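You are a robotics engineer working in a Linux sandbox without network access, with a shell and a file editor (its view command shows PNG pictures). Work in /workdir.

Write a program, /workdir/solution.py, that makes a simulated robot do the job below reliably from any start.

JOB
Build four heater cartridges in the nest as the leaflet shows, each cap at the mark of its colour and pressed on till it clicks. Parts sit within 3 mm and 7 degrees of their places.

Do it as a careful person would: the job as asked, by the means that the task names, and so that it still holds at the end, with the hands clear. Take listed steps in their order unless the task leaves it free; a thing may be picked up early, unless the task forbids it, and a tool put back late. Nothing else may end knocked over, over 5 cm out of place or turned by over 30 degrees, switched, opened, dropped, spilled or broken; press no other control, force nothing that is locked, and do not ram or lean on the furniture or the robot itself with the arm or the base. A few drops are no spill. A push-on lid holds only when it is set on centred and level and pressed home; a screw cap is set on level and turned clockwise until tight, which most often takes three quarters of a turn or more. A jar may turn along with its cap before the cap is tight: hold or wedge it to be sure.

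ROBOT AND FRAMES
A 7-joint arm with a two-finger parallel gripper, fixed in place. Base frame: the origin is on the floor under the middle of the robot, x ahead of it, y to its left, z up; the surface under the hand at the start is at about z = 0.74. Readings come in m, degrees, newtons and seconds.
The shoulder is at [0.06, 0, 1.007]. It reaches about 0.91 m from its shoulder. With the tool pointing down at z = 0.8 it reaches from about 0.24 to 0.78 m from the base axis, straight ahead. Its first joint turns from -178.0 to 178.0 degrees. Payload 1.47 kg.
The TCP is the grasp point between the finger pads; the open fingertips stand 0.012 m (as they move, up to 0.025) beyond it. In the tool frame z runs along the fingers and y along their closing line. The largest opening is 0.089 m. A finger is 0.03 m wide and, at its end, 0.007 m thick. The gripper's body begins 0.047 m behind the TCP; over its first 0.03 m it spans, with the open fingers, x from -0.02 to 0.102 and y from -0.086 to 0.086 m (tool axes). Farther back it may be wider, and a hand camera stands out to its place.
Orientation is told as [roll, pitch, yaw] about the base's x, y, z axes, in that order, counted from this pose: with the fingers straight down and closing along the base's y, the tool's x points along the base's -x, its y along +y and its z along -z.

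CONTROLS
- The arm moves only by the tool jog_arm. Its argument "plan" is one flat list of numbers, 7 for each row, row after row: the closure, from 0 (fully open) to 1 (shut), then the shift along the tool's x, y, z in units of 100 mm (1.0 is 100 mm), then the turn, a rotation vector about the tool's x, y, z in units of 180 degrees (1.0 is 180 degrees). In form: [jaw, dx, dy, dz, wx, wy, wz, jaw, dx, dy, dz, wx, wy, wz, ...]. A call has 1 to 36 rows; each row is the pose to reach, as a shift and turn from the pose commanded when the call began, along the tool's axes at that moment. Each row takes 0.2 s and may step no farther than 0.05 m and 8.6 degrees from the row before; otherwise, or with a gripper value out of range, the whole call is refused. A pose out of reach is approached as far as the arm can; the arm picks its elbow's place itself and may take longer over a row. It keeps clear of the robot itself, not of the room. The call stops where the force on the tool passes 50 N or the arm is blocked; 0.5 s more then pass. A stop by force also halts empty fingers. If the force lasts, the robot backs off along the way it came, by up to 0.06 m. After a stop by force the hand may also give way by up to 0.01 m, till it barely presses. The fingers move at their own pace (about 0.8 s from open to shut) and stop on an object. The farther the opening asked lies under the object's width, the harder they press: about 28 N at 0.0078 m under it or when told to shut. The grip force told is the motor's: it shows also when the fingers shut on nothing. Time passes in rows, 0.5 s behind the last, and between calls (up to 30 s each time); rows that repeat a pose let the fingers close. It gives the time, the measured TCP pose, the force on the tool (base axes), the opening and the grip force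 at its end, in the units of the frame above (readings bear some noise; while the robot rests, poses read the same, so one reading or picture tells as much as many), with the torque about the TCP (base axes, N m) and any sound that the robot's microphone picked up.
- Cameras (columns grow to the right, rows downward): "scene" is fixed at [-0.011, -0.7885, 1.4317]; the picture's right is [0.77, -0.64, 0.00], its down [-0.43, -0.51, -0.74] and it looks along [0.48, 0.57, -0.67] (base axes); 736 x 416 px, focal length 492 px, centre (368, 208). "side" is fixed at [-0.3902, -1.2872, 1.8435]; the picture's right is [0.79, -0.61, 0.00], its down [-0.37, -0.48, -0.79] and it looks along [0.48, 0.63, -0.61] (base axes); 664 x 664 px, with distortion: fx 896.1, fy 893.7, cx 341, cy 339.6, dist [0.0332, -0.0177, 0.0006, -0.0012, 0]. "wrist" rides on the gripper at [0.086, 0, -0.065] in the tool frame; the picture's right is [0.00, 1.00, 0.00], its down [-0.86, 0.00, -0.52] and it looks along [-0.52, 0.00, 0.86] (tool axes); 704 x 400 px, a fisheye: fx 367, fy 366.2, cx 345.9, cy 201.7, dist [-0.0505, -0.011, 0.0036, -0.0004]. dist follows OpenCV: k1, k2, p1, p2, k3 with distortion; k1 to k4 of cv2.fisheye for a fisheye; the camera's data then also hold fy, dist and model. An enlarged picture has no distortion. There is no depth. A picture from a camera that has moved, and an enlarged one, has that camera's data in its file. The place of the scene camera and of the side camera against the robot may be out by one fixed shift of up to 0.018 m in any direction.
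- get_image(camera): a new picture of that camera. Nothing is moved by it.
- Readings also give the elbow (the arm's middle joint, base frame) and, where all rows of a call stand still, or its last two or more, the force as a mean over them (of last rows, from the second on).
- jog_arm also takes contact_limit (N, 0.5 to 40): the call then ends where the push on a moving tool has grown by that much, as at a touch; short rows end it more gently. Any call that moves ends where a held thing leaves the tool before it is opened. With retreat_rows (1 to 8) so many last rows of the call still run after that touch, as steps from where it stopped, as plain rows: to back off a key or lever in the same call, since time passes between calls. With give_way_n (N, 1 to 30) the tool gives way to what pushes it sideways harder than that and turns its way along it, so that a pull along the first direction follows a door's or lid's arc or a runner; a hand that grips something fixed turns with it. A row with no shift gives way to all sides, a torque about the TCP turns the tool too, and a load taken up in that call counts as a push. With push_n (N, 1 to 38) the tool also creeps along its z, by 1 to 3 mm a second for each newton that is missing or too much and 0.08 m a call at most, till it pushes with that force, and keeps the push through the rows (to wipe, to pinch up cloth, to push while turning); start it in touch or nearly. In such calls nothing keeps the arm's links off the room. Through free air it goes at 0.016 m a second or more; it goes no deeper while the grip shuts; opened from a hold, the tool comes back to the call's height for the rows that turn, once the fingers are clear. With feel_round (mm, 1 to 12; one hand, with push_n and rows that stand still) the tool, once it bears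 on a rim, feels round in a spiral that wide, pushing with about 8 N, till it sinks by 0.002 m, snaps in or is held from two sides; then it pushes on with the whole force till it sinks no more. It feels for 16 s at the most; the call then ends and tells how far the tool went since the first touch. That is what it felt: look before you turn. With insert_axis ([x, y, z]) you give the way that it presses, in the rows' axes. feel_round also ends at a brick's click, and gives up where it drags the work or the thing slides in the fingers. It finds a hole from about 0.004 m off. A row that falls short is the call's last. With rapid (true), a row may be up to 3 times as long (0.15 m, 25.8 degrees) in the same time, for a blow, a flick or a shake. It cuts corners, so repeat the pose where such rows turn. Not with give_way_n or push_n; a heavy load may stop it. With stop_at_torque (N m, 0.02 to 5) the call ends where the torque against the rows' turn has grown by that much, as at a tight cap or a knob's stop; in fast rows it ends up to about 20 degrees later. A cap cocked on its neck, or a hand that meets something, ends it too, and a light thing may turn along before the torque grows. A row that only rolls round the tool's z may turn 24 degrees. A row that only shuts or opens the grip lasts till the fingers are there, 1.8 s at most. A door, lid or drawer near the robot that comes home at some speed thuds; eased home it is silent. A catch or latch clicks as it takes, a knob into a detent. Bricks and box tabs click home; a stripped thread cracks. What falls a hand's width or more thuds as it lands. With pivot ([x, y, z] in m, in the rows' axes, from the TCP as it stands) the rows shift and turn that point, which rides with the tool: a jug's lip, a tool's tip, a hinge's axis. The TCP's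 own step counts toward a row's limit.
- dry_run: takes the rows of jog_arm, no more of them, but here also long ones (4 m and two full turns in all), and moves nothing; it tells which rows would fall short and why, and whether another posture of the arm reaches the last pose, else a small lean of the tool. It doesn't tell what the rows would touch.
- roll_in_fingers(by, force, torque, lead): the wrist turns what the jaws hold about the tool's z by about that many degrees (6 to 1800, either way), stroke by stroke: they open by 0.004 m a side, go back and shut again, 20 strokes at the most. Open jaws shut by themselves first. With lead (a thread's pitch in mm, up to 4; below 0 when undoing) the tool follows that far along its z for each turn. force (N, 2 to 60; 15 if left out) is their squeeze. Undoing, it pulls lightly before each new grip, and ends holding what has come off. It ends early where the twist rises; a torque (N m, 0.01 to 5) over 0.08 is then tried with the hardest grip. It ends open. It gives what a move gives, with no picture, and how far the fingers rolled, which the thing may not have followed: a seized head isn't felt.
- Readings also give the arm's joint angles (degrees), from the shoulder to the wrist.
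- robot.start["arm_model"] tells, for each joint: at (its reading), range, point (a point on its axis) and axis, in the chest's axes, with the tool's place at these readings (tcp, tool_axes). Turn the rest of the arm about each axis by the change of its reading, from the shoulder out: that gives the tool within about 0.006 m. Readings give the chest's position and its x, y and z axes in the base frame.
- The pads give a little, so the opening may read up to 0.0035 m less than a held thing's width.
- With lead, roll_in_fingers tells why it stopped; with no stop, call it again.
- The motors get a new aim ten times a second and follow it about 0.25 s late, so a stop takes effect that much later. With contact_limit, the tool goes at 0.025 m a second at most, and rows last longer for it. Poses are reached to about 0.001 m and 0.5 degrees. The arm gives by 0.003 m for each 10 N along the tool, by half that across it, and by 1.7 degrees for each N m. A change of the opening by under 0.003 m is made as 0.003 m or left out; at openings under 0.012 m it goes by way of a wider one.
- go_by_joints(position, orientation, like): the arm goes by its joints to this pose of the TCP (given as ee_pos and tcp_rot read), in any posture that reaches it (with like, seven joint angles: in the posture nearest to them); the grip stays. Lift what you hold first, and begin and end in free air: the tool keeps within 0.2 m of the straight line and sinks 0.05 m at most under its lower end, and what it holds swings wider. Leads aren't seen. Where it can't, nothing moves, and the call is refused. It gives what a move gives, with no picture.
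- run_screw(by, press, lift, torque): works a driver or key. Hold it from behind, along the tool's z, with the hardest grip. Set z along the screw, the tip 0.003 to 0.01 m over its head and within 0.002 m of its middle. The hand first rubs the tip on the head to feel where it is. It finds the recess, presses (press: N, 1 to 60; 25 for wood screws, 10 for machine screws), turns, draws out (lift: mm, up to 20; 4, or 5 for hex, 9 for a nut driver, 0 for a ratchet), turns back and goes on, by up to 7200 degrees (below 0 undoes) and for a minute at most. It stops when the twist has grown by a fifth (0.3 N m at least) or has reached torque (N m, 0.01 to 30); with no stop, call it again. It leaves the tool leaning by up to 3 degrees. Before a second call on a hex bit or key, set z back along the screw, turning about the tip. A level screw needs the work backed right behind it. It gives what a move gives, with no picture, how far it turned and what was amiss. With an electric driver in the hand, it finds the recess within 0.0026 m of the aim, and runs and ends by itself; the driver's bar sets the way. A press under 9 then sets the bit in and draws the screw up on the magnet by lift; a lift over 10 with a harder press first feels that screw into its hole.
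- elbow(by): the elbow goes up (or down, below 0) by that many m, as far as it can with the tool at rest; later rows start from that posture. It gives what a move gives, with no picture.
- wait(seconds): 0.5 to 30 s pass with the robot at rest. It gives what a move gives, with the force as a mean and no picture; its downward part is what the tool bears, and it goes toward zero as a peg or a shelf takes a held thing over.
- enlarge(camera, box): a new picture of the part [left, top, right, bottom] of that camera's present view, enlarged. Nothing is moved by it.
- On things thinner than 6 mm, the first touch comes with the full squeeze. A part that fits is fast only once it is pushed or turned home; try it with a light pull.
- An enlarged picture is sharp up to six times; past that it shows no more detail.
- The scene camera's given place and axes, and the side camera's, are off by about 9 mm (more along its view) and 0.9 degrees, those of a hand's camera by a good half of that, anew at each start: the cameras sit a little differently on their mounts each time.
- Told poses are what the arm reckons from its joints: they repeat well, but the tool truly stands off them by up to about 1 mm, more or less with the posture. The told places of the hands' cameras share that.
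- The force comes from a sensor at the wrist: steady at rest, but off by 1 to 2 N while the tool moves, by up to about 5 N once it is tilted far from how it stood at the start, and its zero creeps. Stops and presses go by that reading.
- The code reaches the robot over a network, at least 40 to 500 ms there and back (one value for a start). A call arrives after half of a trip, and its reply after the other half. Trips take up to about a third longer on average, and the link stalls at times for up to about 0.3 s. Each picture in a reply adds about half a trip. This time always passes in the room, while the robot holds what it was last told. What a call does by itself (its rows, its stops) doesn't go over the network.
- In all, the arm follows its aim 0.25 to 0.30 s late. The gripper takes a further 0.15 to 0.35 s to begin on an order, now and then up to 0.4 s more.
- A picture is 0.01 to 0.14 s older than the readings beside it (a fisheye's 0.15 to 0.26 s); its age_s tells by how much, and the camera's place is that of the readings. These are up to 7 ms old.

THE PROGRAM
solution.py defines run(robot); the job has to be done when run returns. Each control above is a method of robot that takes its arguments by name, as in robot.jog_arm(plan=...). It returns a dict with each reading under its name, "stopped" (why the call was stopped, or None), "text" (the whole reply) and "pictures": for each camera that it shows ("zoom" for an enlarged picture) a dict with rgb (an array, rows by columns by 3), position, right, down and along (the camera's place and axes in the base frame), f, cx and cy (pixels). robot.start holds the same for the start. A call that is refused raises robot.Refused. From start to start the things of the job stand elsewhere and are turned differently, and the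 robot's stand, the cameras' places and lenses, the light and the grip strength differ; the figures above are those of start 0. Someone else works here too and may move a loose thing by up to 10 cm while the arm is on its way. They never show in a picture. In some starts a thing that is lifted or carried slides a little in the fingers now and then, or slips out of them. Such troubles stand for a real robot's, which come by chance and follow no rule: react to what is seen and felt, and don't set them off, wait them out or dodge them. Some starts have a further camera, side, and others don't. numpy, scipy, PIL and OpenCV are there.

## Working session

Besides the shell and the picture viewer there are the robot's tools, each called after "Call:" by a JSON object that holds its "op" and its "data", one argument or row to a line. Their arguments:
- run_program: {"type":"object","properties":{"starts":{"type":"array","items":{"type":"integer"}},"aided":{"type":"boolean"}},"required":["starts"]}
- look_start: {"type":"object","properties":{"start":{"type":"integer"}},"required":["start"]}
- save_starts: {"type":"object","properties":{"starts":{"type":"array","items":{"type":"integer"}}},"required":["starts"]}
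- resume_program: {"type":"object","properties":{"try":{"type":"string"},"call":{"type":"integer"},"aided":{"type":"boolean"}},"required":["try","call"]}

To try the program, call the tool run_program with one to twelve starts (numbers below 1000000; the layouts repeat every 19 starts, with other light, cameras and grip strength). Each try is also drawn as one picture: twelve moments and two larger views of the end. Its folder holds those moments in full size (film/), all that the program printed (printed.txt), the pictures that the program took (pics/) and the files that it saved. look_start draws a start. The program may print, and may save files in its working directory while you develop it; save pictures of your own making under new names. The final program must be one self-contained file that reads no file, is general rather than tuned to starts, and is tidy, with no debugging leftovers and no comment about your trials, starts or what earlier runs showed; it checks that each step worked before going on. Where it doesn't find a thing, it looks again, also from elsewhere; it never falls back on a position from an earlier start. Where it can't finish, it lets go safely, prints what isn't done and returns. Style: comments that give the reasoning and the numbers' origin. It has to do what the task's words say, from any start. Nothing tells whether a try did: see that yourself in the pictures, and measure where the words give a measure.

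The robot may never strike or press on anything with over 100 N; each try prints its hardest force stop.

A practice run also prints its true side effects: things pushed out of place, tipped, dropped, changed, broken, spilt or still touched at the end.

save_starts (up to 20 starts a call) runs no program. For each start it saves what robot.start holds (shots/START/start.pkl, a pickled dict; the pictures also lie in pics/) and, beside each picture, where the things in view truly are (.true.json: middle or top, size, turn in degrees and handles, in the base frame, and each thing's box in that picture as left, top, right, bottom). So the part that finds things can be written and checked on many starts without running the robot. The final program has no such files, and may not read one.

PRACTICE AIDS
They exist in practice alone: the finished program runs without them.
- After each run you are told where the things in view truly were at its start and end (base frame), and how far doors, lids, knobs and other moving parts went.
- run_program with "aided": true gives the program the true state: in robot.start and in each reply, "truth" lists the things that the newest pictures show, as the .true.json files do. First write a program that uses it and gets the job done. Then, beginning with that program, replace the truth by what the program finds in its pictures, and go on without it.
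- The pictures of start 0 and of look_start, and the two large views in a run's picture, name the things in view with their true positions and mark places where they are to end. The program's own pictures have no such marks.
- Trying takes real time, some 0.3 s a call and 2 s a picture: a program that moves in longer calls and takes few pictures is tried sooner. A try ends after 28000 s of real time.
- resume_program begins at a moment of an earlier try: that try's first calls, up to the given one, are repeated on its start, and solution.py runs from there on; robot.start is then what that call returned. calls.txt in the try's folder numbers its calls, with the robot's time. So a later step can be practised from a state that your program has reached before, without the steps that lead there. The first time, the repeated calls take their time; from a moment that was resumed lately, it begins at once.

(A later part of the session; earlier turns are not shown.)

```bash
cd /workdir; cat dev/p3_view.py dev/p4_nest.py
```

```text
# ---------------------------------------------------------------------------
# Pictures, and the fit of a part's outline to their edges
# ---------------------------------------------------------------------------
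# The wrist camera's told mount in the tool frame (columns: right, down, along).
CAMERA_AT = np.array([0.0863, 0.0, -0.0649])
CAMERA_AXES = np.array([[0, 1, 0], [-0.8557, 0, -0.5176], [-0.5176, 0, 0.8557]]).T


class View:
    """A wrist picture, with the camera's place corrected by the calibration."""

    def __init__(self, picture, mount_error, gap):
        self.picture, self.rgb, self.gap = picture, picture.get("rgb"), gap
        told = np.array([picture["right"], picture["down"], picture["along"]]).T
        self.tool_R = Rotation.from_matrix(told @ CAMERA_AXES.T).as_matrix()
        self.tool_p = np.array(picture["position"]) - self.tool_R @ CAMERA_AT
        self.edge_maps = {}
        self.in_the_way = []        # parts that are known to hide what lies behind them
        self.correct(mount_error)

    def correct(self, mount_error):
        self.eye = self.tool_p + self.tool_R @ (CAMERA_AT + mount_error[:3])
        self.axes = self.tool_R @ Rotation.from_rotvec(mount_error[3:]).as_matrix() @ CAMERA_AXES

    def project(self, points):
        """Columns and rows of points, with pixel centres at whole numbers."""
        pic = self.picture
        x, y, z = np.moveaxis((points - self.eye) @ self.axes, -1, 0)
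        if pic.get("model") == "fisheye":
            r = np.hypot(x, y) + 1e-12
            t = np.arctan2(r, z)
            scale = t * np.polyval([*pic["dist"][::-1], 1], np.minimum(t, 1.3) ** 2) / r
        else:
            scale = 1 / np.maximum(z, 1e-3)
        return np.stack([pic["cx"] - 0.5 + pic["f"] * scale * x,
                         pic["cy"] - 0.5 + pic.get("fy", pic["f"]) * scale * y], -1)

    def pixels_per_m(self, point):
        across = unit_vector(np.cross(point - self.eye, self.axes[:, 1])) * MM
        return np.linalg.norm(self.project(point + across) - self.project(point)) / MM

    def sample(self, points, image=None):
        """The picture's values where the points (rows by columns by 3) show."""
        uv = self.project(points).astype(np.float32)
        return cv2.remap(self.rgb if image is None else image, uv[..., 0], uv[..., 1], cv2.INTER_LINEAR)

    def shows(self, points):
        """Whether points lie in the picture and are not behind a finger."""
        uv = self.project(points)
        rows, columns = self.rgb.shape[:2]
        seen = np.all((uv > 2) & (uv < [columns - 3, rows - 3]), axis=-1)
        # The fisheye's image circle ends about 60 degrees off its axis.
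        seen &= unit_vector(points - self.eye) @ self.axes[:, 2] > np.cos(np.radians(57))
        start = (self.eye - self.tool_p) @ self.tool_R
        ray = (points - self.eye) @ self.tool_R + 1e-12
        for low, high in finger_boxes(self.gap):
            a, b = (low - start) / ray, (high - start) / ray
            enter, leave = np.minimum(a, b).max(-1), np.maximum(a, b).min(-1)
            seen &= ~((enter < leave) & (enter < 1) & (leave > 0))
        return seen

    def edges(self, blur):
        """Edge directions as (cos, sin) of the doubled angle, spread over blur pixels, and whether
        an edge could show there at all, which it can't in burnt-out white. All in thousandths.

        Thinned edges count alike whatever their contrast, so that light and
        shadow don't matter; clutter of mixed directions sums to nothing.
        """
        if "thin" not in self.edge_maps:
            # The square root lifts what lies in the hand's shadow.
            image = cv2.GaussianBlur(np.sqrt(self.rgb.astype(np.float32) + 4), (0, 0), 1.0)
            gx, gy = (cv2.Sobel(image, cv2.CV_32F, *order) for order in ((1, 0), (0, 1)))
            xx, yy, xy = (gx * gx).sum(2), (gy * gy).sum(2), (gx * gy).sum(2)
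            direction = np.dstack([xx - yy, 2 * xy])
            strength = np.sqrt(np.linalg.norm(direction, axis=2))
            normal = 0.5 * np.arctan2(2 * xy, xx - yy)
            rows, columns = np.indices(strength.shape, np.float32)
            ridge = np.ones(strength.shape, bool)
            for side in (-1, 1):
                ridge &= strength >= cv2.remap(strength, columns + side * np.cos(normal),
                                               rows + side * np.sin(normal), cv2.INTER_LINEAR)
            grain = np.median(strength) + 0.02
            weight = ridge * np.clip((strength / grain - 2) / 4, 0, 1)
            self.edge_maps["thin"] = (unit_vector(direction) * weight[..., None]).astype(np.float32)
        step = max(0, round(2 * np.log2(blur)))
        if step not in self.edge_maps:
            sigma = 2 ** (step / 2)
            spread = cv2.GaussianBlur(self.edge_maps["thin"], (0, 0), sigma) * (2.5 * sigma)
            unburnt = (cv2.blur(self.rgb, (3, 3)).min(2) < 246).astype(np.uint8)
            unburnt = cv2.dilate(unburnt, np.ones((2 * round(sigma) + 1,) * 2))
            self.edge_maps[step] = (1000 * np.dstack([spread, unburnt])).astype(np.int16)
        return self.edge_maps[step]

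    def busy(self):
        """How much edge there is round each pixel that does not run in one direction."""
        if "busy" not in self.edge_maps:
            self.edges(1)
            thin = self.edge_maps["thin"]
            self.edge_maps["busy"] = (cv2.GaussianBlur(np.linalg.norm(thin, axis=2), (0, 0), 8)
                                      - np.linalg.norm(cv2.GaussianBlur(thin, (0, 0), 8), axis=2))
        return self.edge_maps["busy"]


class Outline:
    """The edges that a shape shows in one view when it is near a given pose."""

    def __init__(self, shape, view, p, axis, spacing):
        self.view, self.least_shown = view, 500 if shape.white else 1000
        frame = self.frames(p[None], axis[None])[0]
        eye = frame @ (view.eye - p) / MM + [0, 0, shape.mark]
        points, tangents = [], []
        for place, radius in shape.rings:
            a = np.linspace(0, 2 * np.pi, max(12, int(2 * np.pi * radius * MM / spacing)), endpoint=False)
            points.append(np.c_[radius * np.cos(a), radius * np.sin(a), 0 * a + place])
            tangents.append(np.c_[-np.sin(a), np.cos(a), 0 * a])
        for low, high, radius in shape.barrels:
            if eye[0] > 1.5 * radius:
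                cos = radius / eye[0]
                length = (high - low) * MM * eye[0] / np.linalg.norm(eye - [0, 0, high])
                s = np.linspace(low, high, int(length / spacing) + 3)[1:-1]
                for sin in (np.sqrt(1 - cos ** 2), -np.sqrt(1 - cos ** 2)):
                    points.append(np.c_[0 * s + radius * cos, 0 * s + radius * sin, s])
                    tangents.append(np.tile(UP, (len(s), 1)))
        points, tangents = np.vstack(points), np.vstack(tangents)
        open_to_view = ~self.hidden(shape, points, eye)
        jaws = frame @ view.tool_R[:, 1]
        squash = np.eye(3) - (1 - shape.squash) * np.outer(jaws, jaws)
        local = (points[open_to_view] - [0, 0, shape.mark]) * MM @ squash
        world = p + local @ frame
        seen = view.shows(world)
        for other in view.in_the_way:
            axes = self.frames(other.pose.p[None], other.pose.axis[None])[0]
            seen &= ~self.hidden(other.shape, *((spot - other.pose.p) @ axes.T / MM + [0, 0, other.shape.mark]
                                                for spot in (world, view.eye)))
        self.share = seen.mean() if seen.size else 0
        self.local = local[seen]
        along = view.project(world[seen] + 0.1 * MM * tangents[open_to_view][seen] @ squash @ frame) \
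            - view.project(world[seen])
        doubled = 2 * np.arctan2(along[:, 1], along[:, 0]) + np.pi
        self.normals = np.c_[np.cos(doubled), np.sin(doubled)].astype(np.float32)
        self.weights = np.ones(len(doubled), np.float32)
        self.scale = view.pixels_per_m(p)

    @staticmethod
    def hidden(shape, points, eye):
        """Whether a shape's barrels stand between these points and the eye, all in mm in its frame."""
        ray = eye - points
        ray[:, 2] += 1e-9
        nearest = -(points[:, :2] * ray[:, :2]).sum(1) / ((ray[:, :2] ** 2).sum(1) + 1e-9)
        hidden = np.zeros(len(points), bool)
        for low, high, radius in shape.barrels:
            # Shrunk a little, so that a barrel doesn't hide the edges on its own skin.
            ends = (np.array([[low + 0.5], [high - 0.5]]) - points[:, 2]) / ray[:, 2]
            first, last = np.maximum(ends.min(0), 0), ends.max(0)
            t = np.array([np.clip(nearest, first, np.maximum(first, last)), first, last])
            off_axis = np.linalg.norm(points[:, :2] + t[..., None] * ray[:, :2], axis=2)
            hidden |= (first < last) & (off_axis[0] < radius - 0.2) & (off_axis.max(0) >= shape.hollow)
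        return hidden

    def frames(self, p, axis):
        """Rows: toward the eye, sideways, along the axis."""
        side = unit_vector(np.cross(axis, self.view.eye - p + 1e-9))
        return np.stack(np.broadcast_arrays(np.cross(side, axis), side, axis), 1)

    def balance(self):
        """Gives less weight to the outline's main direction, so that straight clutter doesn't pass for it."""
        main = self.normals.mean(0) if len(self.normals) else np.zeros(2)
        self.weights = 1 - self.normals @ unit_vector(main) * min(1.3 * np.linalg.norm(main), 0.75)
        return self

    def match(self, p, axis, blur):
        """For each pose, the share of the outline that lies on an edge running its way.
        Up to half of a white part's outline is excused where the picture is burnt out."""
        if self.share < 0.25:
            return np.zeros(len(p))
        points = p[:, None] + self.local @ self.frames(p, axis)
        cos, sin, unburnt = np.moveaxis(self.view.sample(points, self.view.edges(blur * self.scale)), -1, 0)
        hits = np.clip(cos * self.normals[:, 0] + sin * self.normals[:, 1], -300, 1000)
        return hits @ self.weights / np.maximum(unburnt @ self.weights, self.least_shown * self.weights.sum())


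@dataclass
class Pose:
    """Where a part's mark is, which way its top points, and how well that fits."""
    p: np.ndarray
    axis: np.ndarray
    fit: float = 0.0

    def end_for_end(self, shape):
        return Pose(self.p - 2 * shape.to_middle * self.axis, -self.axis, self.fit)


def refine(shape, views, pose, shifts, tips=(), reach=1.5 * MM):
    """The best pose near this one, free to shift along and to tip toward the given directions.

    A random search that narrows from reach down to the picture's sharpness.
    """
    random = np.random.default_rng(0)
    p, axis = pose.p, pose.axis
    lever = max(shape.below / 2, shape.radius)
    moves = np.array([np.r_[d, 0, 0, 0] for d in shifts] + [np.r_[0, 0, 0, d] / lever for d in tips])
    spread = np.eye(len(moves)) * reach ** 2
    finest = max(0.12 * MM, 0.7 / views[0].pixels_per_m(p))
    for blur in np.geomspace(max(reach / 2, finest), finest, 2 + int(np.log2(max(reach / finest / 3, 1)))):
        outlines = [Outline(shape, view, p, axis, max(2 * blur, 0.8 * MM)) for view in views]
        for _ in range(4):
            draws = random.multivariate_normal(np.zeros(len(moves)), spread, 60 * len(moves))
            draws[0] = 0
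            steps = draws @ moves
            ps, axes = p + steps[:, :3], unit_vector(axis + steps[:, 3:])
            scores = np.mean([outline.match(ps, axes, blur) for outline in outlines], axis=0)
            best = np.argsort(-scores)[:len(draws) // 10]
            p, axis = ps[best[:4]].mean(0), unit_vector(axes[best[:4]].mean(0))
            spread = 0.3 * spread + 0.7 * (draws[best].T @ draws[best]) / len(best) \
                + np.eye(len(moves)) * (blur / 8) ** 2
    fits = [outline.match(p[None], axis[None], 0.2 * MM)[0] for outline in outlines]
    return Pose(p, axis, float(np.mean(fits)))


def search(shape, views, guesses, shifts, reach, step=1.0 * MM, keep=3):
    """The few best poses on a grid of shifts round each guess, for refine to start from."""
    ticks = np.arange(-int(reach / step), int(reach / step) + 1) * step
    grid = np.stack(np.meshgrid(*[ticks] * len(shifts)), -1).reshape(-1, len(shifts))
    grid = grid[np.linalg.norm(grid, axis=1) <= reach * 1.01] @ np.array(shifts)
    found = []
    for guess in guesses:
        outlines = [Outline(shape, view, guess.p, guess.axis, max(1.2 * step, 2 * MM)).balance() for view in views]
        scores = np.mean([outline.match(guess.p + grid, guess.axis[None], 0.6 * step) for outline in outlines], 0)
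        for _ in range(keep):
            i = np.argmax(scores)
            found.append(Pose(guess.p + grid[i], guess.axis, scores[i]))
            scores[np.linalg.norm(grid - grid[i], axis=1) < 2.5 * step] = -1
    return sorted(found, key=lambda pose: -pose.fit)[:keep]


def across(axis):
    """Two directions square to the axis, the first of them level."""
    level = unit_vector(np.cross(axis, UP)) if abs(axis[2]) < 0.999 else X
    return level, np.cross(axis, level)


def best_fit(shape, views, starts, shifts=(X, Y, UP), tipping=True, reach=1.5 * MM):
    return max((refine(shape, views, start, shifts, across(start.axis) if tipping else (), reach)
                for start in starts), key=lambda pose: pose.fit)


def any_pose(shape, views, middle):
    """The best pose with the shape's middle near this point, whichever way it points. Each view
    is searched alone, as that needs no height; the other then tells how far along the sight it is."""
    step, starts = max(shape.radius / 5, 2 * MM), []
    # A pose that shows few edges is easily matched, so each range of elevations gets its own trials.
    for rises in ((-90, -75, -60), (-45, -30, -15), (0, 15, 30, 45), (60, 75), (90,)):
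        axes = [heading(a, rise) for rise in rises for a in np.arange(0, 360, 14 / (np.cos(np.radians(rise)) + 0.01))]
        guesses = [Pose(middle + shape.to_middle * axis, axis) for axis in axes]
        found = [search(shape, views, [rough], [unit_vector(view.eye - rough.p)], 50 * MM, 2 * MM, keep=1)[0]
                 for view in views for rough in search(shape, [view], guesses, (X, Y), 11 * step, step, keep=4)]
        starts += sorted(found, key=lambda pose: -pose.fit)[:3]
    return best_fit(shape, views, starts, reach=4 * MM)


# ---------------------------------------------------------------------------
# The nest's colour marks, and the calibration of the camera on them
# ---------------------------------------------------------------------------
class Nest:
    """The nest, from the middle of its row of bores: back leads away from the robot, along to the right."""

    def __init__(self, middle, back, colours):
        self.middle, self.back, self.along = middle, back, np.cross(back, UP)
        self.bench = middle[2] - NEST_HEIGHT
        self.bores = {colour: middle + (i - 1.5) * PITCH * self.along for i, colour in enumerate(colours)}
        self.marks = {colour: bore - BORE_BEHIND_MARK * back + MARK_RISE * UP
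                      for colour, bore in self.bores.items()}

    def point(self, along, back, height):
        return at_height(self.middle + along * self.along + back * self.back, self.bench + height)


def level_grid(centre, along, half_sizes, cell):
    """Points on a level rectangle: columns run along the given direction, rows to its left."""
    u, v = (np.arange(-half, half, cell) for half in half_sizes)
    return centre + u[None, :, None] * along + v[:, None, None] * np.cross(UP, along)


def hue_distance(hue, colour):
    return np.abs((hue.astype(int) - HUES[colour] + 90) % 180 - 90)


def colour_patches(view, grid, colour):
    """The middles of patches that have this colour and a mark's size."""
    cell = np.linalg.norm(grid[0, 1] - grid[0, 0])
    image = view.sample(grid)
    hue, saturation, _ = cv2.split(cv2.cvtColor(cv2.GaussianBlur(image, (0, 0), 1), cv2.COLOR_RGB2HSV))
    found = []
    # Exposure decides how saturated a mark looks, so several levels are tried.
    for level in (140, 110, 80, 55):
        mask = (hue_distance(hue, colour) < 20) & (saturation > level)
        count, labels, stats, _ = cv2.connectedComponentsWithStats(mask.astype(np.uint8))
        for i in np.flatnonzero(np.abs(stats[:, 4] * cell ** 2 / MARK_AREA - 1) < 0.35):
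            patch = labels == i
            sides = np.sqrt(12 * np.linalg.eigvalsh(np.cov(grid[patch][:, :2].T)))
            middle = grid[patch].mean(0)
            if (np.all(np.abs(sides - MARK_SIDES) < 4.5 * MM) and view.shows(grid[patch]).all()
                    and all(apart(middle, other) > 10 * MM for other in found)):
                found.append(middle)
    return found


def find_nest(view):
    """The nest, roughly, if the view shows the four marks in a row at the bores' pitch."""
    grid = level_grid(at_height(view.eye, BENCH + NEST_HEIGHT), X, (0.45, 0.45), 1 * MM)
    patches = [colour_patches(view, grid, colour) for colour in HUES]
    for four in itertools.product(*patches):
        marks, middle = dict(zip(HUES, four)), np.mean(four, axis=0)
        back = unit_vector(np.cross(UP, np.linalg.svd(four - middle)[2][0]))
        back *= np.sign(back @ middle)
        colours = sorted(marks, key=lambda colour: marks[colour] @ np.cross(back, UP))
        nest = Nest(middle + BORE_BEHIND_MARK * back, back, colours)
        if all(apart(marks[colour], nest.marks[colour]) < 7 * MM for colour in marks):
            return nest
    return None


def mark_pixel(view, guess, along, colour):
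    """Where a mark's middle is in the picture, to a fraction of a pixel."""
    near = colour_patches(view, level_grid(guess, along, (50 * MM, 40 * MM), 0.5 * MM), colour)
    if not near:
        return None
    grid = level_grid(near[0], along, MARK_SIDES[::-1] / 2 + 4 * MM, 0.25 * MM)
    image = view.sample(grid).astype(float)
    chroma = image - image.mean(2, keepdims=True)
    inside = np.median(chroma[32:-32, 32:-32], axis=(0, 1))
    around = np.median(np.r_[chroma[0], chroma[-1], chroma[:, 0], chroma[:, -1]], axis=0)
    share = (chroma - around) @ (inside - around) / np.sum((inside - around) ** 2)
    weight = np.clip(2 * share - 0.5, 0, 1)[..., None]
    return view.project((grid * weight).sum((0, 1)) / weight.sum())


def calibrate(views, nest):
    """The camera's mount error and the nest's place that agree best with the marks in all views."""
    mount_error = np.zeros(6)
    for _ in range(3):
        seen = [(view, colour, mark_pixel(view, place, nest.along, colour))
                for view in views for colour, place in nest.marks.items()]
        seen = [sighting for sighting in seen if sighting[2] is not None]
        if len(seen) < 24:
            raise Trouble("the nest's marks show in too few pictures to calibrate the camera")

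        def misses(x):
            for view in views:
                view.correct(x[:6])
            marks = Nest(x[6:9], heading(np.degrees(x[9])), list(nest.marks)).marks
            return np.concatenate([view.project(marks[colour]) - pixel for view, colour, pixel in seen])

        start = np.r_[mount_error, nest.middle, np.radians(azimuth(nest.back))]
        x = least_squares(misses, start, loss="soft_l1", f_scale=0.4, x_scale=MM).x
        scatter = np.median(np.abs(misses(x)))
        mount_error, nest = x[:6], Nest(x[6:9], heading(np.degrees(x[9])), list(nest.marks))
    if scatter > 1.0:
        raise Trouble(f"the camera's calibration leaves {scatter:.1f} pixels of scatter")
    return mount_error, nest
```

```bash
cd /workdir; cat dev/p5_bench.py
```

```text
# ---------------------------------------------------------------------------
# The bench as seen from above: what stands how high, and where the parts lie
# ---------------------------------------------------------------------------
CELL = 2 * MM
HEIGHT_DOUBT = 12 * MM      # 2 mm of error in each of two views whose sights meet at 20 degrees


def disc(radius):
    size = 2 * round(radius / CELL) + 1
    return cv2.getStructuringElement(cv2.MORPH_ELLIPSE, (size, size))


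def tidy(mask, operation, radius):
    return cv2.morphologyEx(mask.astype(np.uint8), operation, disc(radius)) > 0


def log_colours(view):
    return np.log(cv2.GaussianBlur(view.rgb, (0, 0), 1).astype(np.float32) + 8)


def surface_kinds(view, mat_colour):
    """For each pixel: bench mat, blue tray, dark grey, pale. Colours count against
    the mat's, which takes out the light's strength and cast."""
    red, green, blue = np.moveaxis(log_colours(view) - mat_colour, -1, 0)
    tray = (blue - green > 0.25) | ((blue > 0.42) & (red - blue < 0.12))
    mat = (np.abs(red - green + 0.06) < 0.22) & (np.abs(blue - green) < 0.12) & (green < 0.4) & (green > -0.8)
    grey = ~mat & (green < 0.05) & (red - blue < 0.45)
    pale = (red > 0.55) & (red - blue > 0.12) & (red - blue < 0.8)
    return np.dstack([tidy(mat, cv2.MORPH_OPEN, 2 * CELL), tray, grey, pale]).astype(np.float32)


def shows_from_above(view, points):
    return view.shows(points) & (unit_vector(view.eye - points)[..., 2] > 0.6)


class Survey:
    """A map of the bench round the nest, made from a few wide pictures."""

    def __init__(self, views, nest, first=None):
        """first is the survey of the bench before anything was touched."""
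        self.views, self.nest, self.first = views, nest, first or self
        self.grid = level_grid(nest.point(0.04, 0.03, 0), nest.along, (0.62, 0.4), CELL)
        along, back = ((self.grid - nest.middle) @ direction for direction in (nest.along, nest.back))
        near = level_grid(nest.point(0, 0, 0), nest.along, (0.15, 0.15), 5 * MM)
        mat_colour = np.median(np.vstack([view.sample(near, log_colours(view))[view.shows(near)]
                                          for view in views]), axis=0)
        self.layers = [np.dstack([surface_kinds(view, mat_colour), view.busy()]) for view in views]
        self.levels = {}
        mat, blue, grey, pale, _ = self.level(0)
        # What stands up hides the mat behind it in some views, so a few sights of it are enough.
        self.mat = mat > 0.12
        self.trays = np.zeros(mat.shape, np.uint8)
        for outline in cv2.findContours(tidy(blue > 0.55, cv2.MORPH_OPEN, 3 * MM).astype(np.uint8),
                                        cv2.RETR_EXTERNAL, cv2.CHAIN_APPROX_SIMPLE)[0]:
            if cv2.contourArea(cv2.convexHull(outline)) * CELL ** 2 > 0.015:
                cv2.fillConvexPoly(self.trays, cv2.convexHull(outline), 1)
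        self.trays = self.trays > 0
        # Anything wider than a part: the floor before the bench, a dark bar as high as
        # the nest, and behind them the cardboard boxes and the pale leaflet.
        others = tidy(~self.mat & ~self.trays, cv2.MORPH_OPEN, 12 * MM)
        if first:
            # What has turned up since is a stray part, unless it covers twice as much as a lying shell.
            new = ndimage.label(tidy(others & ~first.others, cv2.MORPH_OPEN, 4 * MM))[0]
            others &= first.others | (new > 0) & (np.bincount(new.ravel())[new] * CELL ** 2 > 0.004)
        self.others = others
        self.floor = others & (back < -0.1)
        self.tall = tidy(others & (back > 0.07) & (grey < 0.5), cv2.MORPH_OPEN, 12 * MM)
        self.tall = ndimage.binary_fill_holes(tidy(self.tall, cv2.MORPH_CLOSE, 20 * MM))
        # The leaflet leans back: 0.26 m up within 0.08 m.
        leaflet = cv2.dilate(np.minimum(0.02 + 3.3 * CELL * np.cumsum(self.tall, 0), 0.27), np.ones((1, 21)))
        in_nest = (np.abs(along) < NEST_HALF_LENGTH) & (back > NEST_FRONT) & (back < NEST_BACK)
        bar = tidy(others & (grey > 0.5), cv2.MORPH_OPEN, 12 * MM)
        bar = cv2.dilate(bar.astype(np.uint8), np.ones((9, 9))) & ~self.mat & ~self.trays & ~self.floor
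        mostly_pale = ndimage.uniform_filter(self.tall * (pale - 0.6), 41) > 0
        tabs = (np.abs(along) < NEST_HALF_LENGTH + 22 * MM) & (np.abs(back + 6 * MM) < 14 * MM)
        self.heights = np.full(mat.shape, nest.bench, np.float32)
        for place, height in ((tabs, NEST_TABS), (self.trays, TRAY_RIM),
                              (tidy(self.trays, cv2.MORPH_ERODE, 20 * MM), TRAY_FLOOR),
                              (in_nest | (bar > 0), NEST_HEIGHT), (self.tall, BOX_HEIGHT),
                              (self.tall & mostly_pale, leaflet)):
            self.heights[place] = (nest.bench + height * place)[place]

    def level(self, height):
        """The share of the views that show each kind of surface at this height, and how busy it is."""
        step = round(height / (6 * MM))
        if step not in self.levels:
            grid = (self.grid + step * 6 * MM * UP)[::2, ::2]
            total, count = 0, 1e-3
            for view, layers in zip(self.views, self.layers):
                shown = shows_from_above(view, grid)[..., None]
                total, count = total + shown * view.sample(grid, layers), count + shown
            rows, columns = np.indices(self.grid.shape[:2], np.float32) / 2
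            self.levels[step] = np.moveaxis(cv2.remap((total / count).astype(np.float32), columns, rows,
                                                      cv2.INTER_LINEAR, borderMode=cv2.BORDER_REPLICATE), -1, 0)
        return self.levels[step]

    def cells(self, points):
        """Rows and columns of the map under these points."""
        offset = (points - self.grid[0, 0]) / CELL
        return tuple(np.clip(np.rint(offset @ direction).astype(int), 0, size - 1)
                     for direction, size in zip((self.nest.back, self.nest.along), self.heights.shape))

    def room_over(self, floor, height):
        """Where a thing could be at this height over ground that is about as high as the floor."""
        lowest, highest = (extreme(self.heights, 13) - self.nest.bench
                           for extreme in (ndimage.minimum_filter, ndimage.maximum_filter))
        return ~self.tall & ~self.floor & (lowest < floor + height) & (highest > floor - TRAY_RIM)

    def newcomers(self):
        """Places where something has turned up since the first survey, which had about the same views."""
        found, near = [], np.ones((3, 3))
        for floor in (0, NEST_HEIGHT):
            grid, total, count = self.grid + (floor + 10 * MM) * UP, 0, 1e-3
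            for view, earlier, layers in zip(self.views, self.first.views, self.layers):
                shown = shows_from_above(view, grid) & earlier.shows(grid)
                now, then = (each.sample(grid, log_colours(each)) for each in (view, earlier))
                then += np.median((now - then)[shown], axis=0)
                # Grain changes a colour by a few percent. Bare ground is where a part has gone.
                changed = np.maximum(now - cv2.dilate(then, near), cv2.erode(then, near) - now).max(2) > 0.15
                mat, blue, _, _, busy = np.moveaxis(view.sample(grid, layers), -1, 0)
                total, count = total + (shown & changed & ((mat + blue < 0.5) | (busy > 0.03))), count + shown
            share = ndimage.gaussian_filter(total / count, 5 * MM / CELL) * self.room_over(floor, 10 * MM)
            peaks = (share == ndimage.maximum_filter(share, 21)) & (share > 0.25) & (count > 2)
            found += zip(share[peaks], grid[peaks])
        return [spot for _, spot in sorted(found, key=lambda pair: -pair[0])]

    def spots(self, floor, height, upright):
        """Places over such a floor where edges of many directions meet in all views, as at a small part."""
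        mat, blue, grey, _, busy = self.level(floor + height)
        room = self.room_over(floor, height)
        if not upright:
            # A lying part takes many more trials, so only what differs from its ground is tried.
            ground = mat + grey * (self.heights > self.nest.bench + 0.02) + blue * self.trays * (busy < 0.06)
            room &= tidy(ground < 0.45, cv2.MORPH_DILATE, 4 * MM)
        busy = busy * room
        return self.grid[(busy == ndimage.maximum_filter(busy, 13)) & (busy > 0.025)] + (floor + height) * UP

    def best_views(self, point):
        """The three nearest views that show all round the point."""
        around = point + 25 * MM * np.array([X, -X, Y, -Y])
        views = [view for view in self.views if view.shows(around).all()]
        return sorted(views, key=lambda view: np.linalg.norm(view.eye - point))[:3]

    def clearance(self, shape, pose, extreme):
        """How high a part in this pose is over the ground, whose steps are only known to 6 mm."""
        points, radii = shape.spine(pose.p, pose.axis)
        ground = extreme(np.where(self.floor, 0, self.heights), 7)[self.cells(points)]
        return (points[:, 2] - radii * np.linalg.norm(pose.axis[:2]) - ground).min()

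    def rests(self, shape, pose):
        """Whether a part in this pose would lie on something, neither in it nor in the air."""
        return (self.clearance(shape, pose, ndimage.minimum_filter) > -HEIGHT_DOUBT
                and self.clearance(shape, pose, ndimage.maximum_filter) < HEIGHT_DOUBT)

    def settled(self, shape, pose):
        """The pose set down on the ground, if it is about there."""
        drop = self.clearance(shape, pose, ndimage.minimum_filter)
        return replace(pose, p=pose.p - drop * UP) if abs(drop) < HEIGHT_DOUBT else pose

    def find(self, shape, rises, floors, taken, least_fit):
        """The poses of a shape at about these elevations that the views agree on best."""
        rough = []
        for rise, floor in itertools.product(rises, floors):
            upright = abs(rise) == 90
            axes = [np.sign(rise) * UP] if upright else [heading(a, rise) for a in range(0, 360, 15)]
            for spot in self.spots(floor, shape.over_lowest(rise), upright):
                views = self.best_views(spot)
                if len(views) > 1 and not any(part.covers(spot) for part in taken):
                    guesses = [Pose(spot, axis) for axis in axes]
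                    starts = search(shape, views[:2], guesses, (X, Y), 16 * MM, 2.5 * MM, keep=2 - upright)
                    rough += [(start, views, upright) for start in starts]
        found, tried = [], []
        for start, views, upright in sorted(rough, key=lambda trial: -trial[0].fit):
            # At most three trials to a place, so that one thing doesn't use them all up.
            if len(tried) < 20 + 4 * len(rises) and sum(apart(start.p, p) < 20 * MM for p in tried) < 3:
                tried.append(start.p)
                pose = best_fit(shape, views, [start], tipping=not upright, reach=3 * MM)
                if pose.fit > least_fit and self.rests(shape, pose):
                    colour = cap_colour(views[0], pose) if shape is CAP else ""
                    found.append(Part(shape, self.settled(shape, pose), colour))
        distinct = []
        for part in sorted(found, key=lambda part: -part.pose.fit):
            if not any(other.covers(part.middle) for other in distinct + taken):
                distinct.append(part)
        return distinct

    def ready_parts(self, shape, taken):
        """Parts that lie as they were laid out. True ones fit by 0.4 to 0.8 in these wide views."""
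        rises = (90, -90) if shape in (CAP, CONTACT) else [shape.rise]
        return self.find(shape, rises, [TRAY_FLOOR / 2], taken, 0.35)

    def suspects(self, shape, taken):
        """What might be a part in any other pose: toppled, upside down, leaning or on the nest."""
        rises = (90, shape.toppled, *((-20, 25, 37, 48, 60) if shape is UNIT else (25, -90)))
        return self.find(shape, rises, (TRAY_FLOOR / 2, NEST_HEIGHT), taken, 0.2)

    def slim(self):
        """Frees the memory that only the search for parts needs."""
        self.layers = self.levels = None
        for view in self.views:
            view.edge_maps.clear()


@dataclass(eq=False)
class Part:
    shape: Shape
    pose: Pose
    colour: str = ""

    @property
    def middle(self):
        return self.pose.p - self.shape.to_middle * self.pose.axis

    @property
    def upright(self):
        return self.pose.axis[2] > 0.99

    def covers(self, point):
        points, radii = self.shape.spine(self.pose.p, self.pose.axis)
        return bool(np.any(apart(points, point) < radii + 6 * MM))


def looks_open(view, pose):
    """Whether a shell shows its open end, whose inside is less than half as bright as its rim.
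    In glare the rim can't get brighter than white, so a tenth less has to do."""
    circle = np.array([heading(a)[:2] for a in range(0, 360, 5)]) @ np.array(across(pose.axis))
    inside, rim = (np.median(view.sample(points).mean(2)[view.shows(points)])
                   for points in (pose.p + np.reshape(radii, (-1, 1, 1)) * MM * circle for radii in ((3, 7, 11), 14)))
    print(f"    open? {inside:.0f} {rim:.0f}") #DEV
    return inside < 0.9 * rim


def cap_colour(view, pose):
    """By the hue of the cap's body, halfway between its hole and its edge as the camera sees it."""
    side = unit_vector(np.cross(pose.axis, view.eye - pose.p))
    points = np.array([[pose.p - depth * MM * pose.axis + aside * MM * side
                        for depth in (2, 4, 6) for aside in (-12, -11, -10, 10, 11, 12)]])
    colour = np.median(view.sample(points), axis=1, keepdims=True).astype(np.uint8)
    hue = cv2.cvtColor(colour, cv2.COLOR_RGB2HSV)[0, 0, 0]
    return min(HUES, key=lambda name: hue_distance(hue, name))
```

```bash
cd /workdir; cat dev/p6_plan.py
```

```text
# ---------------------------------------------------------------------------
# Choosing how to hold a part, and from where to take and to bring it
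# ---------------------------------------------------------------------------
RAKE_STROKE = 44 * MM       # frees a part by a finger's width and more


@lru_cache(maxsize=64)
def hand_points(gap):
    """Points on the fingers, and on the rest of the hand, in the tool frame.

    The fingers thicken from their 7 mm ends; knuckles, housing and camera follow the task's figures.
    """
    tip = fingertip(gap)
    fingers = [(x, side * (gap / 2 + share * (7 * MM + back / 4)), tip - back)
               for x in np.linspace(-FINGER_HALF_WIDTH, FINGER_HALF_WIDTH, 7) for side in (-1, 1)
               for share, back in ((0, 0), (1, 0), (1, 0.012), (1, 0.025), (1, 0.04))]
    knuckles = 0.05 + 0.4 * gap
    slabs = (((-0.017, 0.017), gap / 2 + 0.03, tip - 0.055), ((-0.02, 0.02), knuckles, -0.045),
             ((0.02, 0.104), 0.045, -0.047), ((0.104, 0.104), 0.045, -0.085),
             ((-0.03, 0.03), 0.052, -0.085), ((-0.04, 0.04), 0.052, -0.11))
    body = [(x, y, z) for xs, half, z in slabs for x in np.linspace(*xs, 2 + int((xs[1] - xs[0]) / 0.02))
            for y in np.linspace(-half, half, 2 + int(half / 0.008))]
    wrist = [0.045 * heading(a) + z * UP for a in range(0, 360, 20) for z in (-0.14, -0.17, -0.2, -0.24, -0.28)]
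    return np.array(fingers), np.array(body + wrist)


class Room:
    """The survey's heights with the parts drawn in, to tell how crowded a pose of the hand is."""
    # (clearance, cost of having less): the fingers are set to a millimetre, the body is only known roughly.
    FINGER_MARGINS = ((2 * MM, np.inf), (4 * MM, 1.0), (6 * MM, 0.3))
    BODY_MARGINS = ((6 * MM, np.inf), (12 * MM, 1.0), (20 * MM, 0.4))

    def __init__(self, survey, parts):
        self.survey = survey
        tops = np.zeros_like(survey.heights)
        discs = [(point[2] + radius * np.linalg.norm(part.pose.axis[:2]), radius, *survey.cells(point))
                 for part in parts for point, radius in zip(*part.shape.spine(part.pose.p, part.pose.axis))]
        for top, radius, row, column in sorted(discs):
            cv2.circle(tops, (int(column), int(row)), round(radius / CELL), float(top), -1)
        self.heights = np.maximum(survey.heights, tops)
        self.ceiling = self.heights[~survey.tall].max()
        self.grown = {margin: cv2.dilate(self.heights, disc(margin))
                      for margin, _ in self.FINGER_MARGINS + self.BODY_MARGINS}

    def crowding(self, points, margins):
        """A cost for each set of points (sets by points by 3)."""
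        cells, cost = self.survey.cells(points), np.zeros(len(points))
        for margin, price in margins:
            # Heights are known better than outlines, so a little over half the margin does from above.
            cost[(points[..., 2] - 0.6 * margin < self.grown[margin][cells]).any(1)] += price
        return cost

    def hand_crowding(self, p, R, gap):
        return sum(self.crowding(p[:, None] + points @ R.transpose(0, 2, 1), margins)
                   for points, margins in zip(hand_points(gap), (self.FINGER_MARGINS, self.BODY_MARGINS)))

    def openness(self, shoulder):
        """For each place, how far the flat and empty ground round it goes; less where it is hard to reach."""
        survey = self.survey
        flat = cv2.morphologyEx(self.heights, cv2.MORPH_GRADIENT, np.ones((3, 3))) < 1 * MM
        flat &= (survey.mat | survey.trays) & (self.heights < survey.nest.bench + 2 * TRAY_FLOOR)
        return (np.minimum(CELL * ndimage.distance_transform_edt(flat), 0.08)
                - np.maximum(0, np.abs(apart(survey.grid, shoulder) - 0.48) - 0.06) / 3)

    def free_spots(self, shoulder, count=4):
        """Places to lay a part down, the roomiest first."""
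        grid, room, spots = self.survey.grid, self.openness(shoulder), []
        for _ in range(count):
            cell = np.unravel_index(np.argmax(room), room.shape)
            spots.append(at_height(grid[cell], self.heights[cell]))
            room[apart(grid, spots[-1]) < 0.07] -= 0.03
        return spots


class Passage:
    """How the hand, with what it holds, gets over the things on the bench."""

    def __init__(self, room, arm, load):
        self.room, self.arm = room, arm
        self.points = np.vstack([*hand_points(round(arm.gap, 3)), *load])

    def raised(self, ps, Rs, lift):
        """The places moved up till the whole hand is that far over all but the boxes and the leaflet."""
        return np.c_[ps[:, :2], np.maximum(ps[:, 2], self.room.ceiling + lift - (Rs[:, 2] @ self.points.T).min(1))]

    def ends(self, p, R, lift):
        return self.raised(np.array([self.arm.p, p]), np.array([self.arm.R, R]), lift)

    def clear(self, ps, Rs):
        """Whether the way is nowhere more crowded than at its ends."""
        costs = self.room.crowding(ps[:, None] + self.points @ Rs.transpose(0, 2, 1), Room.BODY_MARGINS)
        return costs.max() <= max(costs[0], costs[-1])

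    def swing(self, p, R):
        """The lowest safe way by the joints to over a pose: its start, its end and the posture there."""
        arm = self.arm
        for lift in (15 * MM, 40 * MM, 80 * MM, 120 * MM):
            start, end = self.ends(p, R, lift)
            (q,), (strain,), _ = arm.model.solve(end[None], R[None])
            ps, Rs = arm.joint_path(q)
            ps += np.linspace(start - arm.p, np.zeros(3), len(ps))
            # Where the wrist turns over, the hand strays farther from the even path.
            spare = 38 * MM if np.abs(q - arm.joints)[4:6].max() > 1 else 8 * MM
            if strain < np.inf and np.all(self.raised(ps, Rs, spare) == ps) and self.clear(ps, Rs):
                return start, end, q
        return None


@dataclass
class Hold:
    """A part's mark and axis in the tool frame, and the openings that go with that."""
    p: np.ndarray
    axis: np.ndarray
    width: float
    opening: float
    cost: float = 0.0
    usual: bool = False     # whether the part can go into its place from it

    @property
    def tilt(self):
        return np.degrees(np.arctan2(self.axis[0], -self.axis[2]))

    def tool_poses(self, pose):
        """The tool's poses that have the part in this pose: all turns about its axis, fingers not upward."""
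        frames = [np.column_stack([*across(axis), axis]) for axis in (pose.axis, self.axis)]
        R = frames[0] @ Rotation.from_euler("z", np.arange(0, 360, 10), degrees=True).as_matrix() @ frames[1].T
        R = R[R[:, 2, 2] < 0.1]
        return pose.p - R @ self.p, R

    def tool_pose_near(self, pose, R):
        """The tool's pose that has the part in this pose, turned as little as can be from R."""
        now = R @ self.axis
        R = turn(np.cross(now, pose.axis) + 1e-12, angle_between(now, pose.axis)) @ R
        return pose.p - R @ self.p, R


def rim_holds(shape, tilt, askew=0, grip=0):
    """Holds across the axis, with the part's top tilted from the wrist toward the camera.

    Less deep, off the fingers' middle or less wide open costs more, but fits a tighter spot.
    """
    place, depth, width = np.array(shape.grips[grip]) * MM
    if tilt and width < 2 * shape.radius - MM:
        return []       # the pads' corners would close on a wider piece
    axis = -heading(-tilt, askew)[[1, 2, 0]]
    usual = not askew and not grip and (-35 < tilt < 95 if shape is UNIT else abs(tilt) < 25)
    holds = [Hold(np.array([aside, 0, fingertip(width) - share * depth]) + (shape.below - place) * axis, axis, width,
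                  width + play + 0.3 * abs(askew) * MM,
                  2 * (1 - share) + 0.06 * abs(aside) / MM + 0.4 * (play < 10 * MM) + 0.05 * abs(askew), usual)
             for share in (1, 0.75, 0.5) for aside in np.array([0, -4, 4, -8, 8]) * MM for play in (12 * MM, 6 * MM)]
    # The gripper's body begins 47 mm behind the TCP.
    points, radii = shape.spine(holds[0].p, axis)
    return holds if (points[:, 2] - radii * abs(axis[0])).min() > -36 * MM else []


def face_holds(side):
    """A unit pinched by the two faces of its 8.7 mm disc, clear above the square shank's 6.4 mm
    corners. It serves beside a wall and at full stretch, but only to lay the unit elsewhere."""
    return [Hold(np.array([aside, 0, fingertip(8.7 * MM) + 7.5 * MM]), side * Y, 8.7 * MM, 19 * MM,
                 0.8 + 0.06 * abs(aside) / MM) for aside in np.array([0, -6, 6]) * MM]


def way_out(R):
    """Upward in the plane of the pads, so that the fingers slide off a part without pushing it."""
    return unit_vector(UP - R[2, 1] * R[:, 1])


def seated_pose(shape, bore):
    return Pose(bore + shape.seat * MM * UP, UP)


def release_height(shape, hold, bore):
    """How low the mark can be brought: to its seat, or till the fingers are 1.5 mm over the shell's rim."""
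    rim = bore[2] + (SHELL.seat * MM if shape in (WICK, UNIT) else 0)
    fingers = (hand_points(hold.width)[0] - hold.p) @ hold.axis
    return max(bore[2] + shape.seat * MM, rim + 1.5 * MM - fingers.min())


@dataclass
class Reach:
    """A pose of the tool with a hold, and what it costs in strain and crowding."""
    cost: float
    hold: Hold = None
    p: np.ndarray = None
    R: np.ndarray = None
    onward: np.ndarray = None       # for raking, the way that the hand goes from there


class Planner:
    """Finds the cheapest way to get a part from where it lies into its bore."""
    DETOUR = 3.0        # the cost of laying a part down and taking it anew

    def __init__(self, model, survey, parts, failures):
        self.model, self.parts, self.failures = model, parts, failures
        self.room = Room(survey, parts)

    def strain(self, p, R):
        """Of the worse of the pose and the one above it from which it is approached."""
        above = np.maximum(self.room.ceiling + 0.06 - p[:, 2], 0.04)[:, None] * UP
        _, strain, wrist = self.model.solve(np.r_[p, p + above], np.r_[R, R])
        # The wrist is about 60 mm in radius and must pass over things as high as the nest.
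        strain[wrist[:, 2] < self.room.survey.nest.bench + 0.11] = np.inf
        return strain.reshape(2, -1).max(0)

    def cheapest(self, groups):
        """The best of each group of reaches, once the arm's strain is counted in."""
        groups = [[reach for reach in group if reach.cost < np.inf] for group in groups]
        reaches = [reach for group in groups for reach in group]
        if reaches:
            strains = self.strain(np.array([r.p for r in reaches]), np.array([r.R for r in reaches]))
            for reach, strain in zip(reaches, strains):
                reach.cost += strain
        return [min(group, key=lambda reach: reach.cost, default=Reach(np.inf)) for group in groups]

    def priced(self, room, hold, p, R, costs):
        """These poses of the tool as reaches. Crowding and a lean of the hand add to their
        costs, and so does being within 20 mm and 25 degrees of a reach that has failed."""
        costs = costs + room.hand_crowding(p, R, hold.opening) + 2.5 * (1 + R[:, 2, 2]) ** 2
        for failed in self.failures:
            costs = costs + 2 * ((apart(p, failed.p) < 20 * MM) & ((R * failed.R).sum((1, 2)) > 2.8))
        return [Reach(cost, hold, *tool) for cost, *tool in zip(costs, p, R)]

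    def reaches(self, holds, pose):
        """For each turn of the tool about the part's axis, the hold of these that fits best."""
        table = [self.priced(self.room, hold, *hold.tool_poses(pose), hold.cost) for hold in holds]
        return [min(column, key=lambda reach: reach.cost) for column in zip(*table)]

    def insertions(self, shape, holds, bore):
        """For each hold, the best reach that brings the part into this bore."""
        room = Room(self.room.survey, [part for part in self.parts if apart(part.pose.p, bore) > 3 * MM])
        lowest = [Pose(at_height(bore, release_height(shape, hold, bore)), UP) for hold in holds]
        return self.cheapest(self.priced(room, replace(hold, opening=hold.width + 10 * MM), *hold.tool_poses(pose), 0)
                             for hold, pose in zip(holds, lowest))

    def picks(self, families, pose):
        return [pick for pick in self.cheapest(self.reaches(holds, pose) for holds in families) if pick.cost < np.inf]

    def plan(self, part, bore):
        """How to take the part, if there is a way, and the reach that lays it down first if that is needed."""
        shape = part.shape
        if part.upright:
            plain, = self.cheapest([self.reaches(rim_holds(shape, 0), part.pose)])
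            if plain.cost < self.DETOUR:
                return plain, None
        # No tilt is open that has the wrist lower than the part.
        rise = 90 - angle_between(part.pose.axis, UP)
        tilts = [tilt for tilt in range(-180, 180, 10) if abs(abs(tilt) - 90 + rise) < 80]
        picks = self.picks([rim_holds(shape, tilt, grip=grip) for tilt in tilts for grip in range(len(shape.grips))]
                           + ([face_holds(1), face_holds(-1)] if shape is UNIT else []), part.pose)
        # Friction holds a part that is taken askew, well enough to lay it elsewhere.
        for askew in (12, 24):
            picks = picks or self.picks([rim_holds(shape, tilt, side * askew, len(shape.grips) - 1)
                                         for tilt in tilts for side in (-1, 1)], part.pose)
        # Only a unit goes in from lying. The rest are stood up, which also shows a shell's open end.
        direct = [pick for pick in picks if pick.hold.usual and (shape is UNIT or rise > 45)]
        insertions = self.insertions(shape, [pick.hold for pick in direct], bore)
        options = [(pick.cost + insertion.cost, pick, None) for pick, insertion in zip(direct, insertions)]
        lies = None
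        for pick in sorted(picks, key=lambda pick: pick.cost):
            if pick.cost + self.DETOUR + 1.5 < min((option[0] for option in options), default=np.inf):
                lies = lies or self.lies(shape)
                laying = self.laying(pick.hold, lies)
                options.append((pick.cost + laying.cost + self.DETOUR, pick, laying))
        return min((option for option in options if option[0] < np.inf), key=lambda option: option[0],
                   default=(np.inf, None, None))[1:]

    def lies(self, shape):
        """Ways to let a part go on a free spot: the spot, the part's pose and the cost of going on from there."""
        lies, directions = [], range(0, 360, 30)
        for spot in self.room.free_spots(self.model.shoulder):
            def resting(direction, rise):
                return Pose(spot + shape.over_lowest(rise) * UP, heading(direction, rise))

            # Lying on its side a part is best taken with the fingers leaning 15 degrees toward its foot.
            lying = [resting(direction, shape.toppled) for direction in directions]
            holds = rim_holds(shape, 75 - shape.toppled, grip=len(shape.grips) - 1)[::4]
            onward = self.cheapest(self.reaches(holds, pose) for pose in lying)
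            last_resort = 0 if shape is UNIT else 4 * self.DETOUR
            lies += [(spot, pose, reach.cost + last_resort) for pose, reach in zip(lying, onward)]
            if shape is not UNIT:
                onward, = self.cheapest([self.reaches(rim_holds(shape, 0)[::4], resting(0, 90))])
                lies.append((spot, resting(0, 90), onward.cost))
                # Let go aslant, it settles on its foot as long as its middle is over that.
                toppling = np.degrees(np.arctan2(shape.radius, shape.to_middle))
                lies += [(spot, resting(direction, 90 - share * toppling), onward.cost + 6 * share ** 2)
                         for direction in directions for share in (0.5, 0.75)]
        return lies

    def laying(self, hold, lies):
        """The reach that lets a held part go in the best of these ways, from 2 mm up."""
        reaches = []
        for spot, pose, cost in lies:
            p, R = hold.tool_poses(pose)
            # Where the fingers' corners reach lower than the part, it has to drop a little.
            corners = p[:, 2] + (R[:, 2] @ hand_points(hold.opening)[0].T).min(1)
            drop = np.maximum(spot[2] + 2 * MM - corners, 0)
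            reaches += self.priced(self.room, hold, p + (2 * MM + drop)[:, None] * UP, R,
                                   cost + np.where(drop < 18 * MM, 0.3 * drop / MM, np.inf))
        return self.cheapest([sorted(reaches, key=lambda reach: reach.cost)[:150]])[0]

    def raking(self, part):
        """The reach that has the low edge of the shut, leaning fingers over the back of a
        part, from where they can draw it into the open."""
        shape, axis, room = part.shape, part.pose.axis, self.room
        points, radii = shape.spine(part.pose.p, axis)
        points, radii = points[radii > 0.6 * shape.radius], radii[radii > 0.6 * shape.radius]
        middle, half_heights = points.mean(0), radii * np.linalg.norm(axis[:2])
        bottom, top = (points[:, 2] - half_heights).min(), (points[:, 2] + half_heights).max()
        openness, reaches = room.openness(self.model.shoulder), []
        edge = Hold(np.array([-FINGER_HALF_WIDTH, 0, fingertip(0)]), UP, 0, 0)
        R = np.array([hand_facing(facing, lean) for facing in range(0, 360, 30) for lean in (25, 45, 65)])
        for way in map(heading, range(0, 360, 20)):
            path = room.survey.cells(points + np.linspace(0, RAKE_STROKE, 8)[:, None, None] * way)
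            # A mean rise of 2 mm along the way costs as much as 20 mm less room at its end.
            rise = np.maximum(room.grown[6 * MM] + room.survey.floor - bottom, 0)[path].mean()
            cost = rise / (2 * MM) - openness[path][-1].mean() / (20 * MM) + np.abs(R[:, :, 1] @ way)
            back = ((middle - points) @ way + radii * np.linalg.norm(np.cross(way, axis))).max()
            # Behind the part is best. Under a higher wall the edge has to make do with its top.
            for behind, price in ((back + 3 * MM, 0), (back / 2, 2), (0, 3)):
                p = at_height(middle - behind * way, top + 8 * MM) - R @ edge.p
                costs = cost + price + room.hand_crowding(p + RAKE_STROKE * way, R, 0)
                reaches += [replace(reach, onward=way) for reach in self.priced(room, edge, p, R, costs)]
        reaches.sort(key=lambda reach: reach.cost)
        return self.cheapest([reaches[:600]])[0], top + 8 * MM - bottom
```

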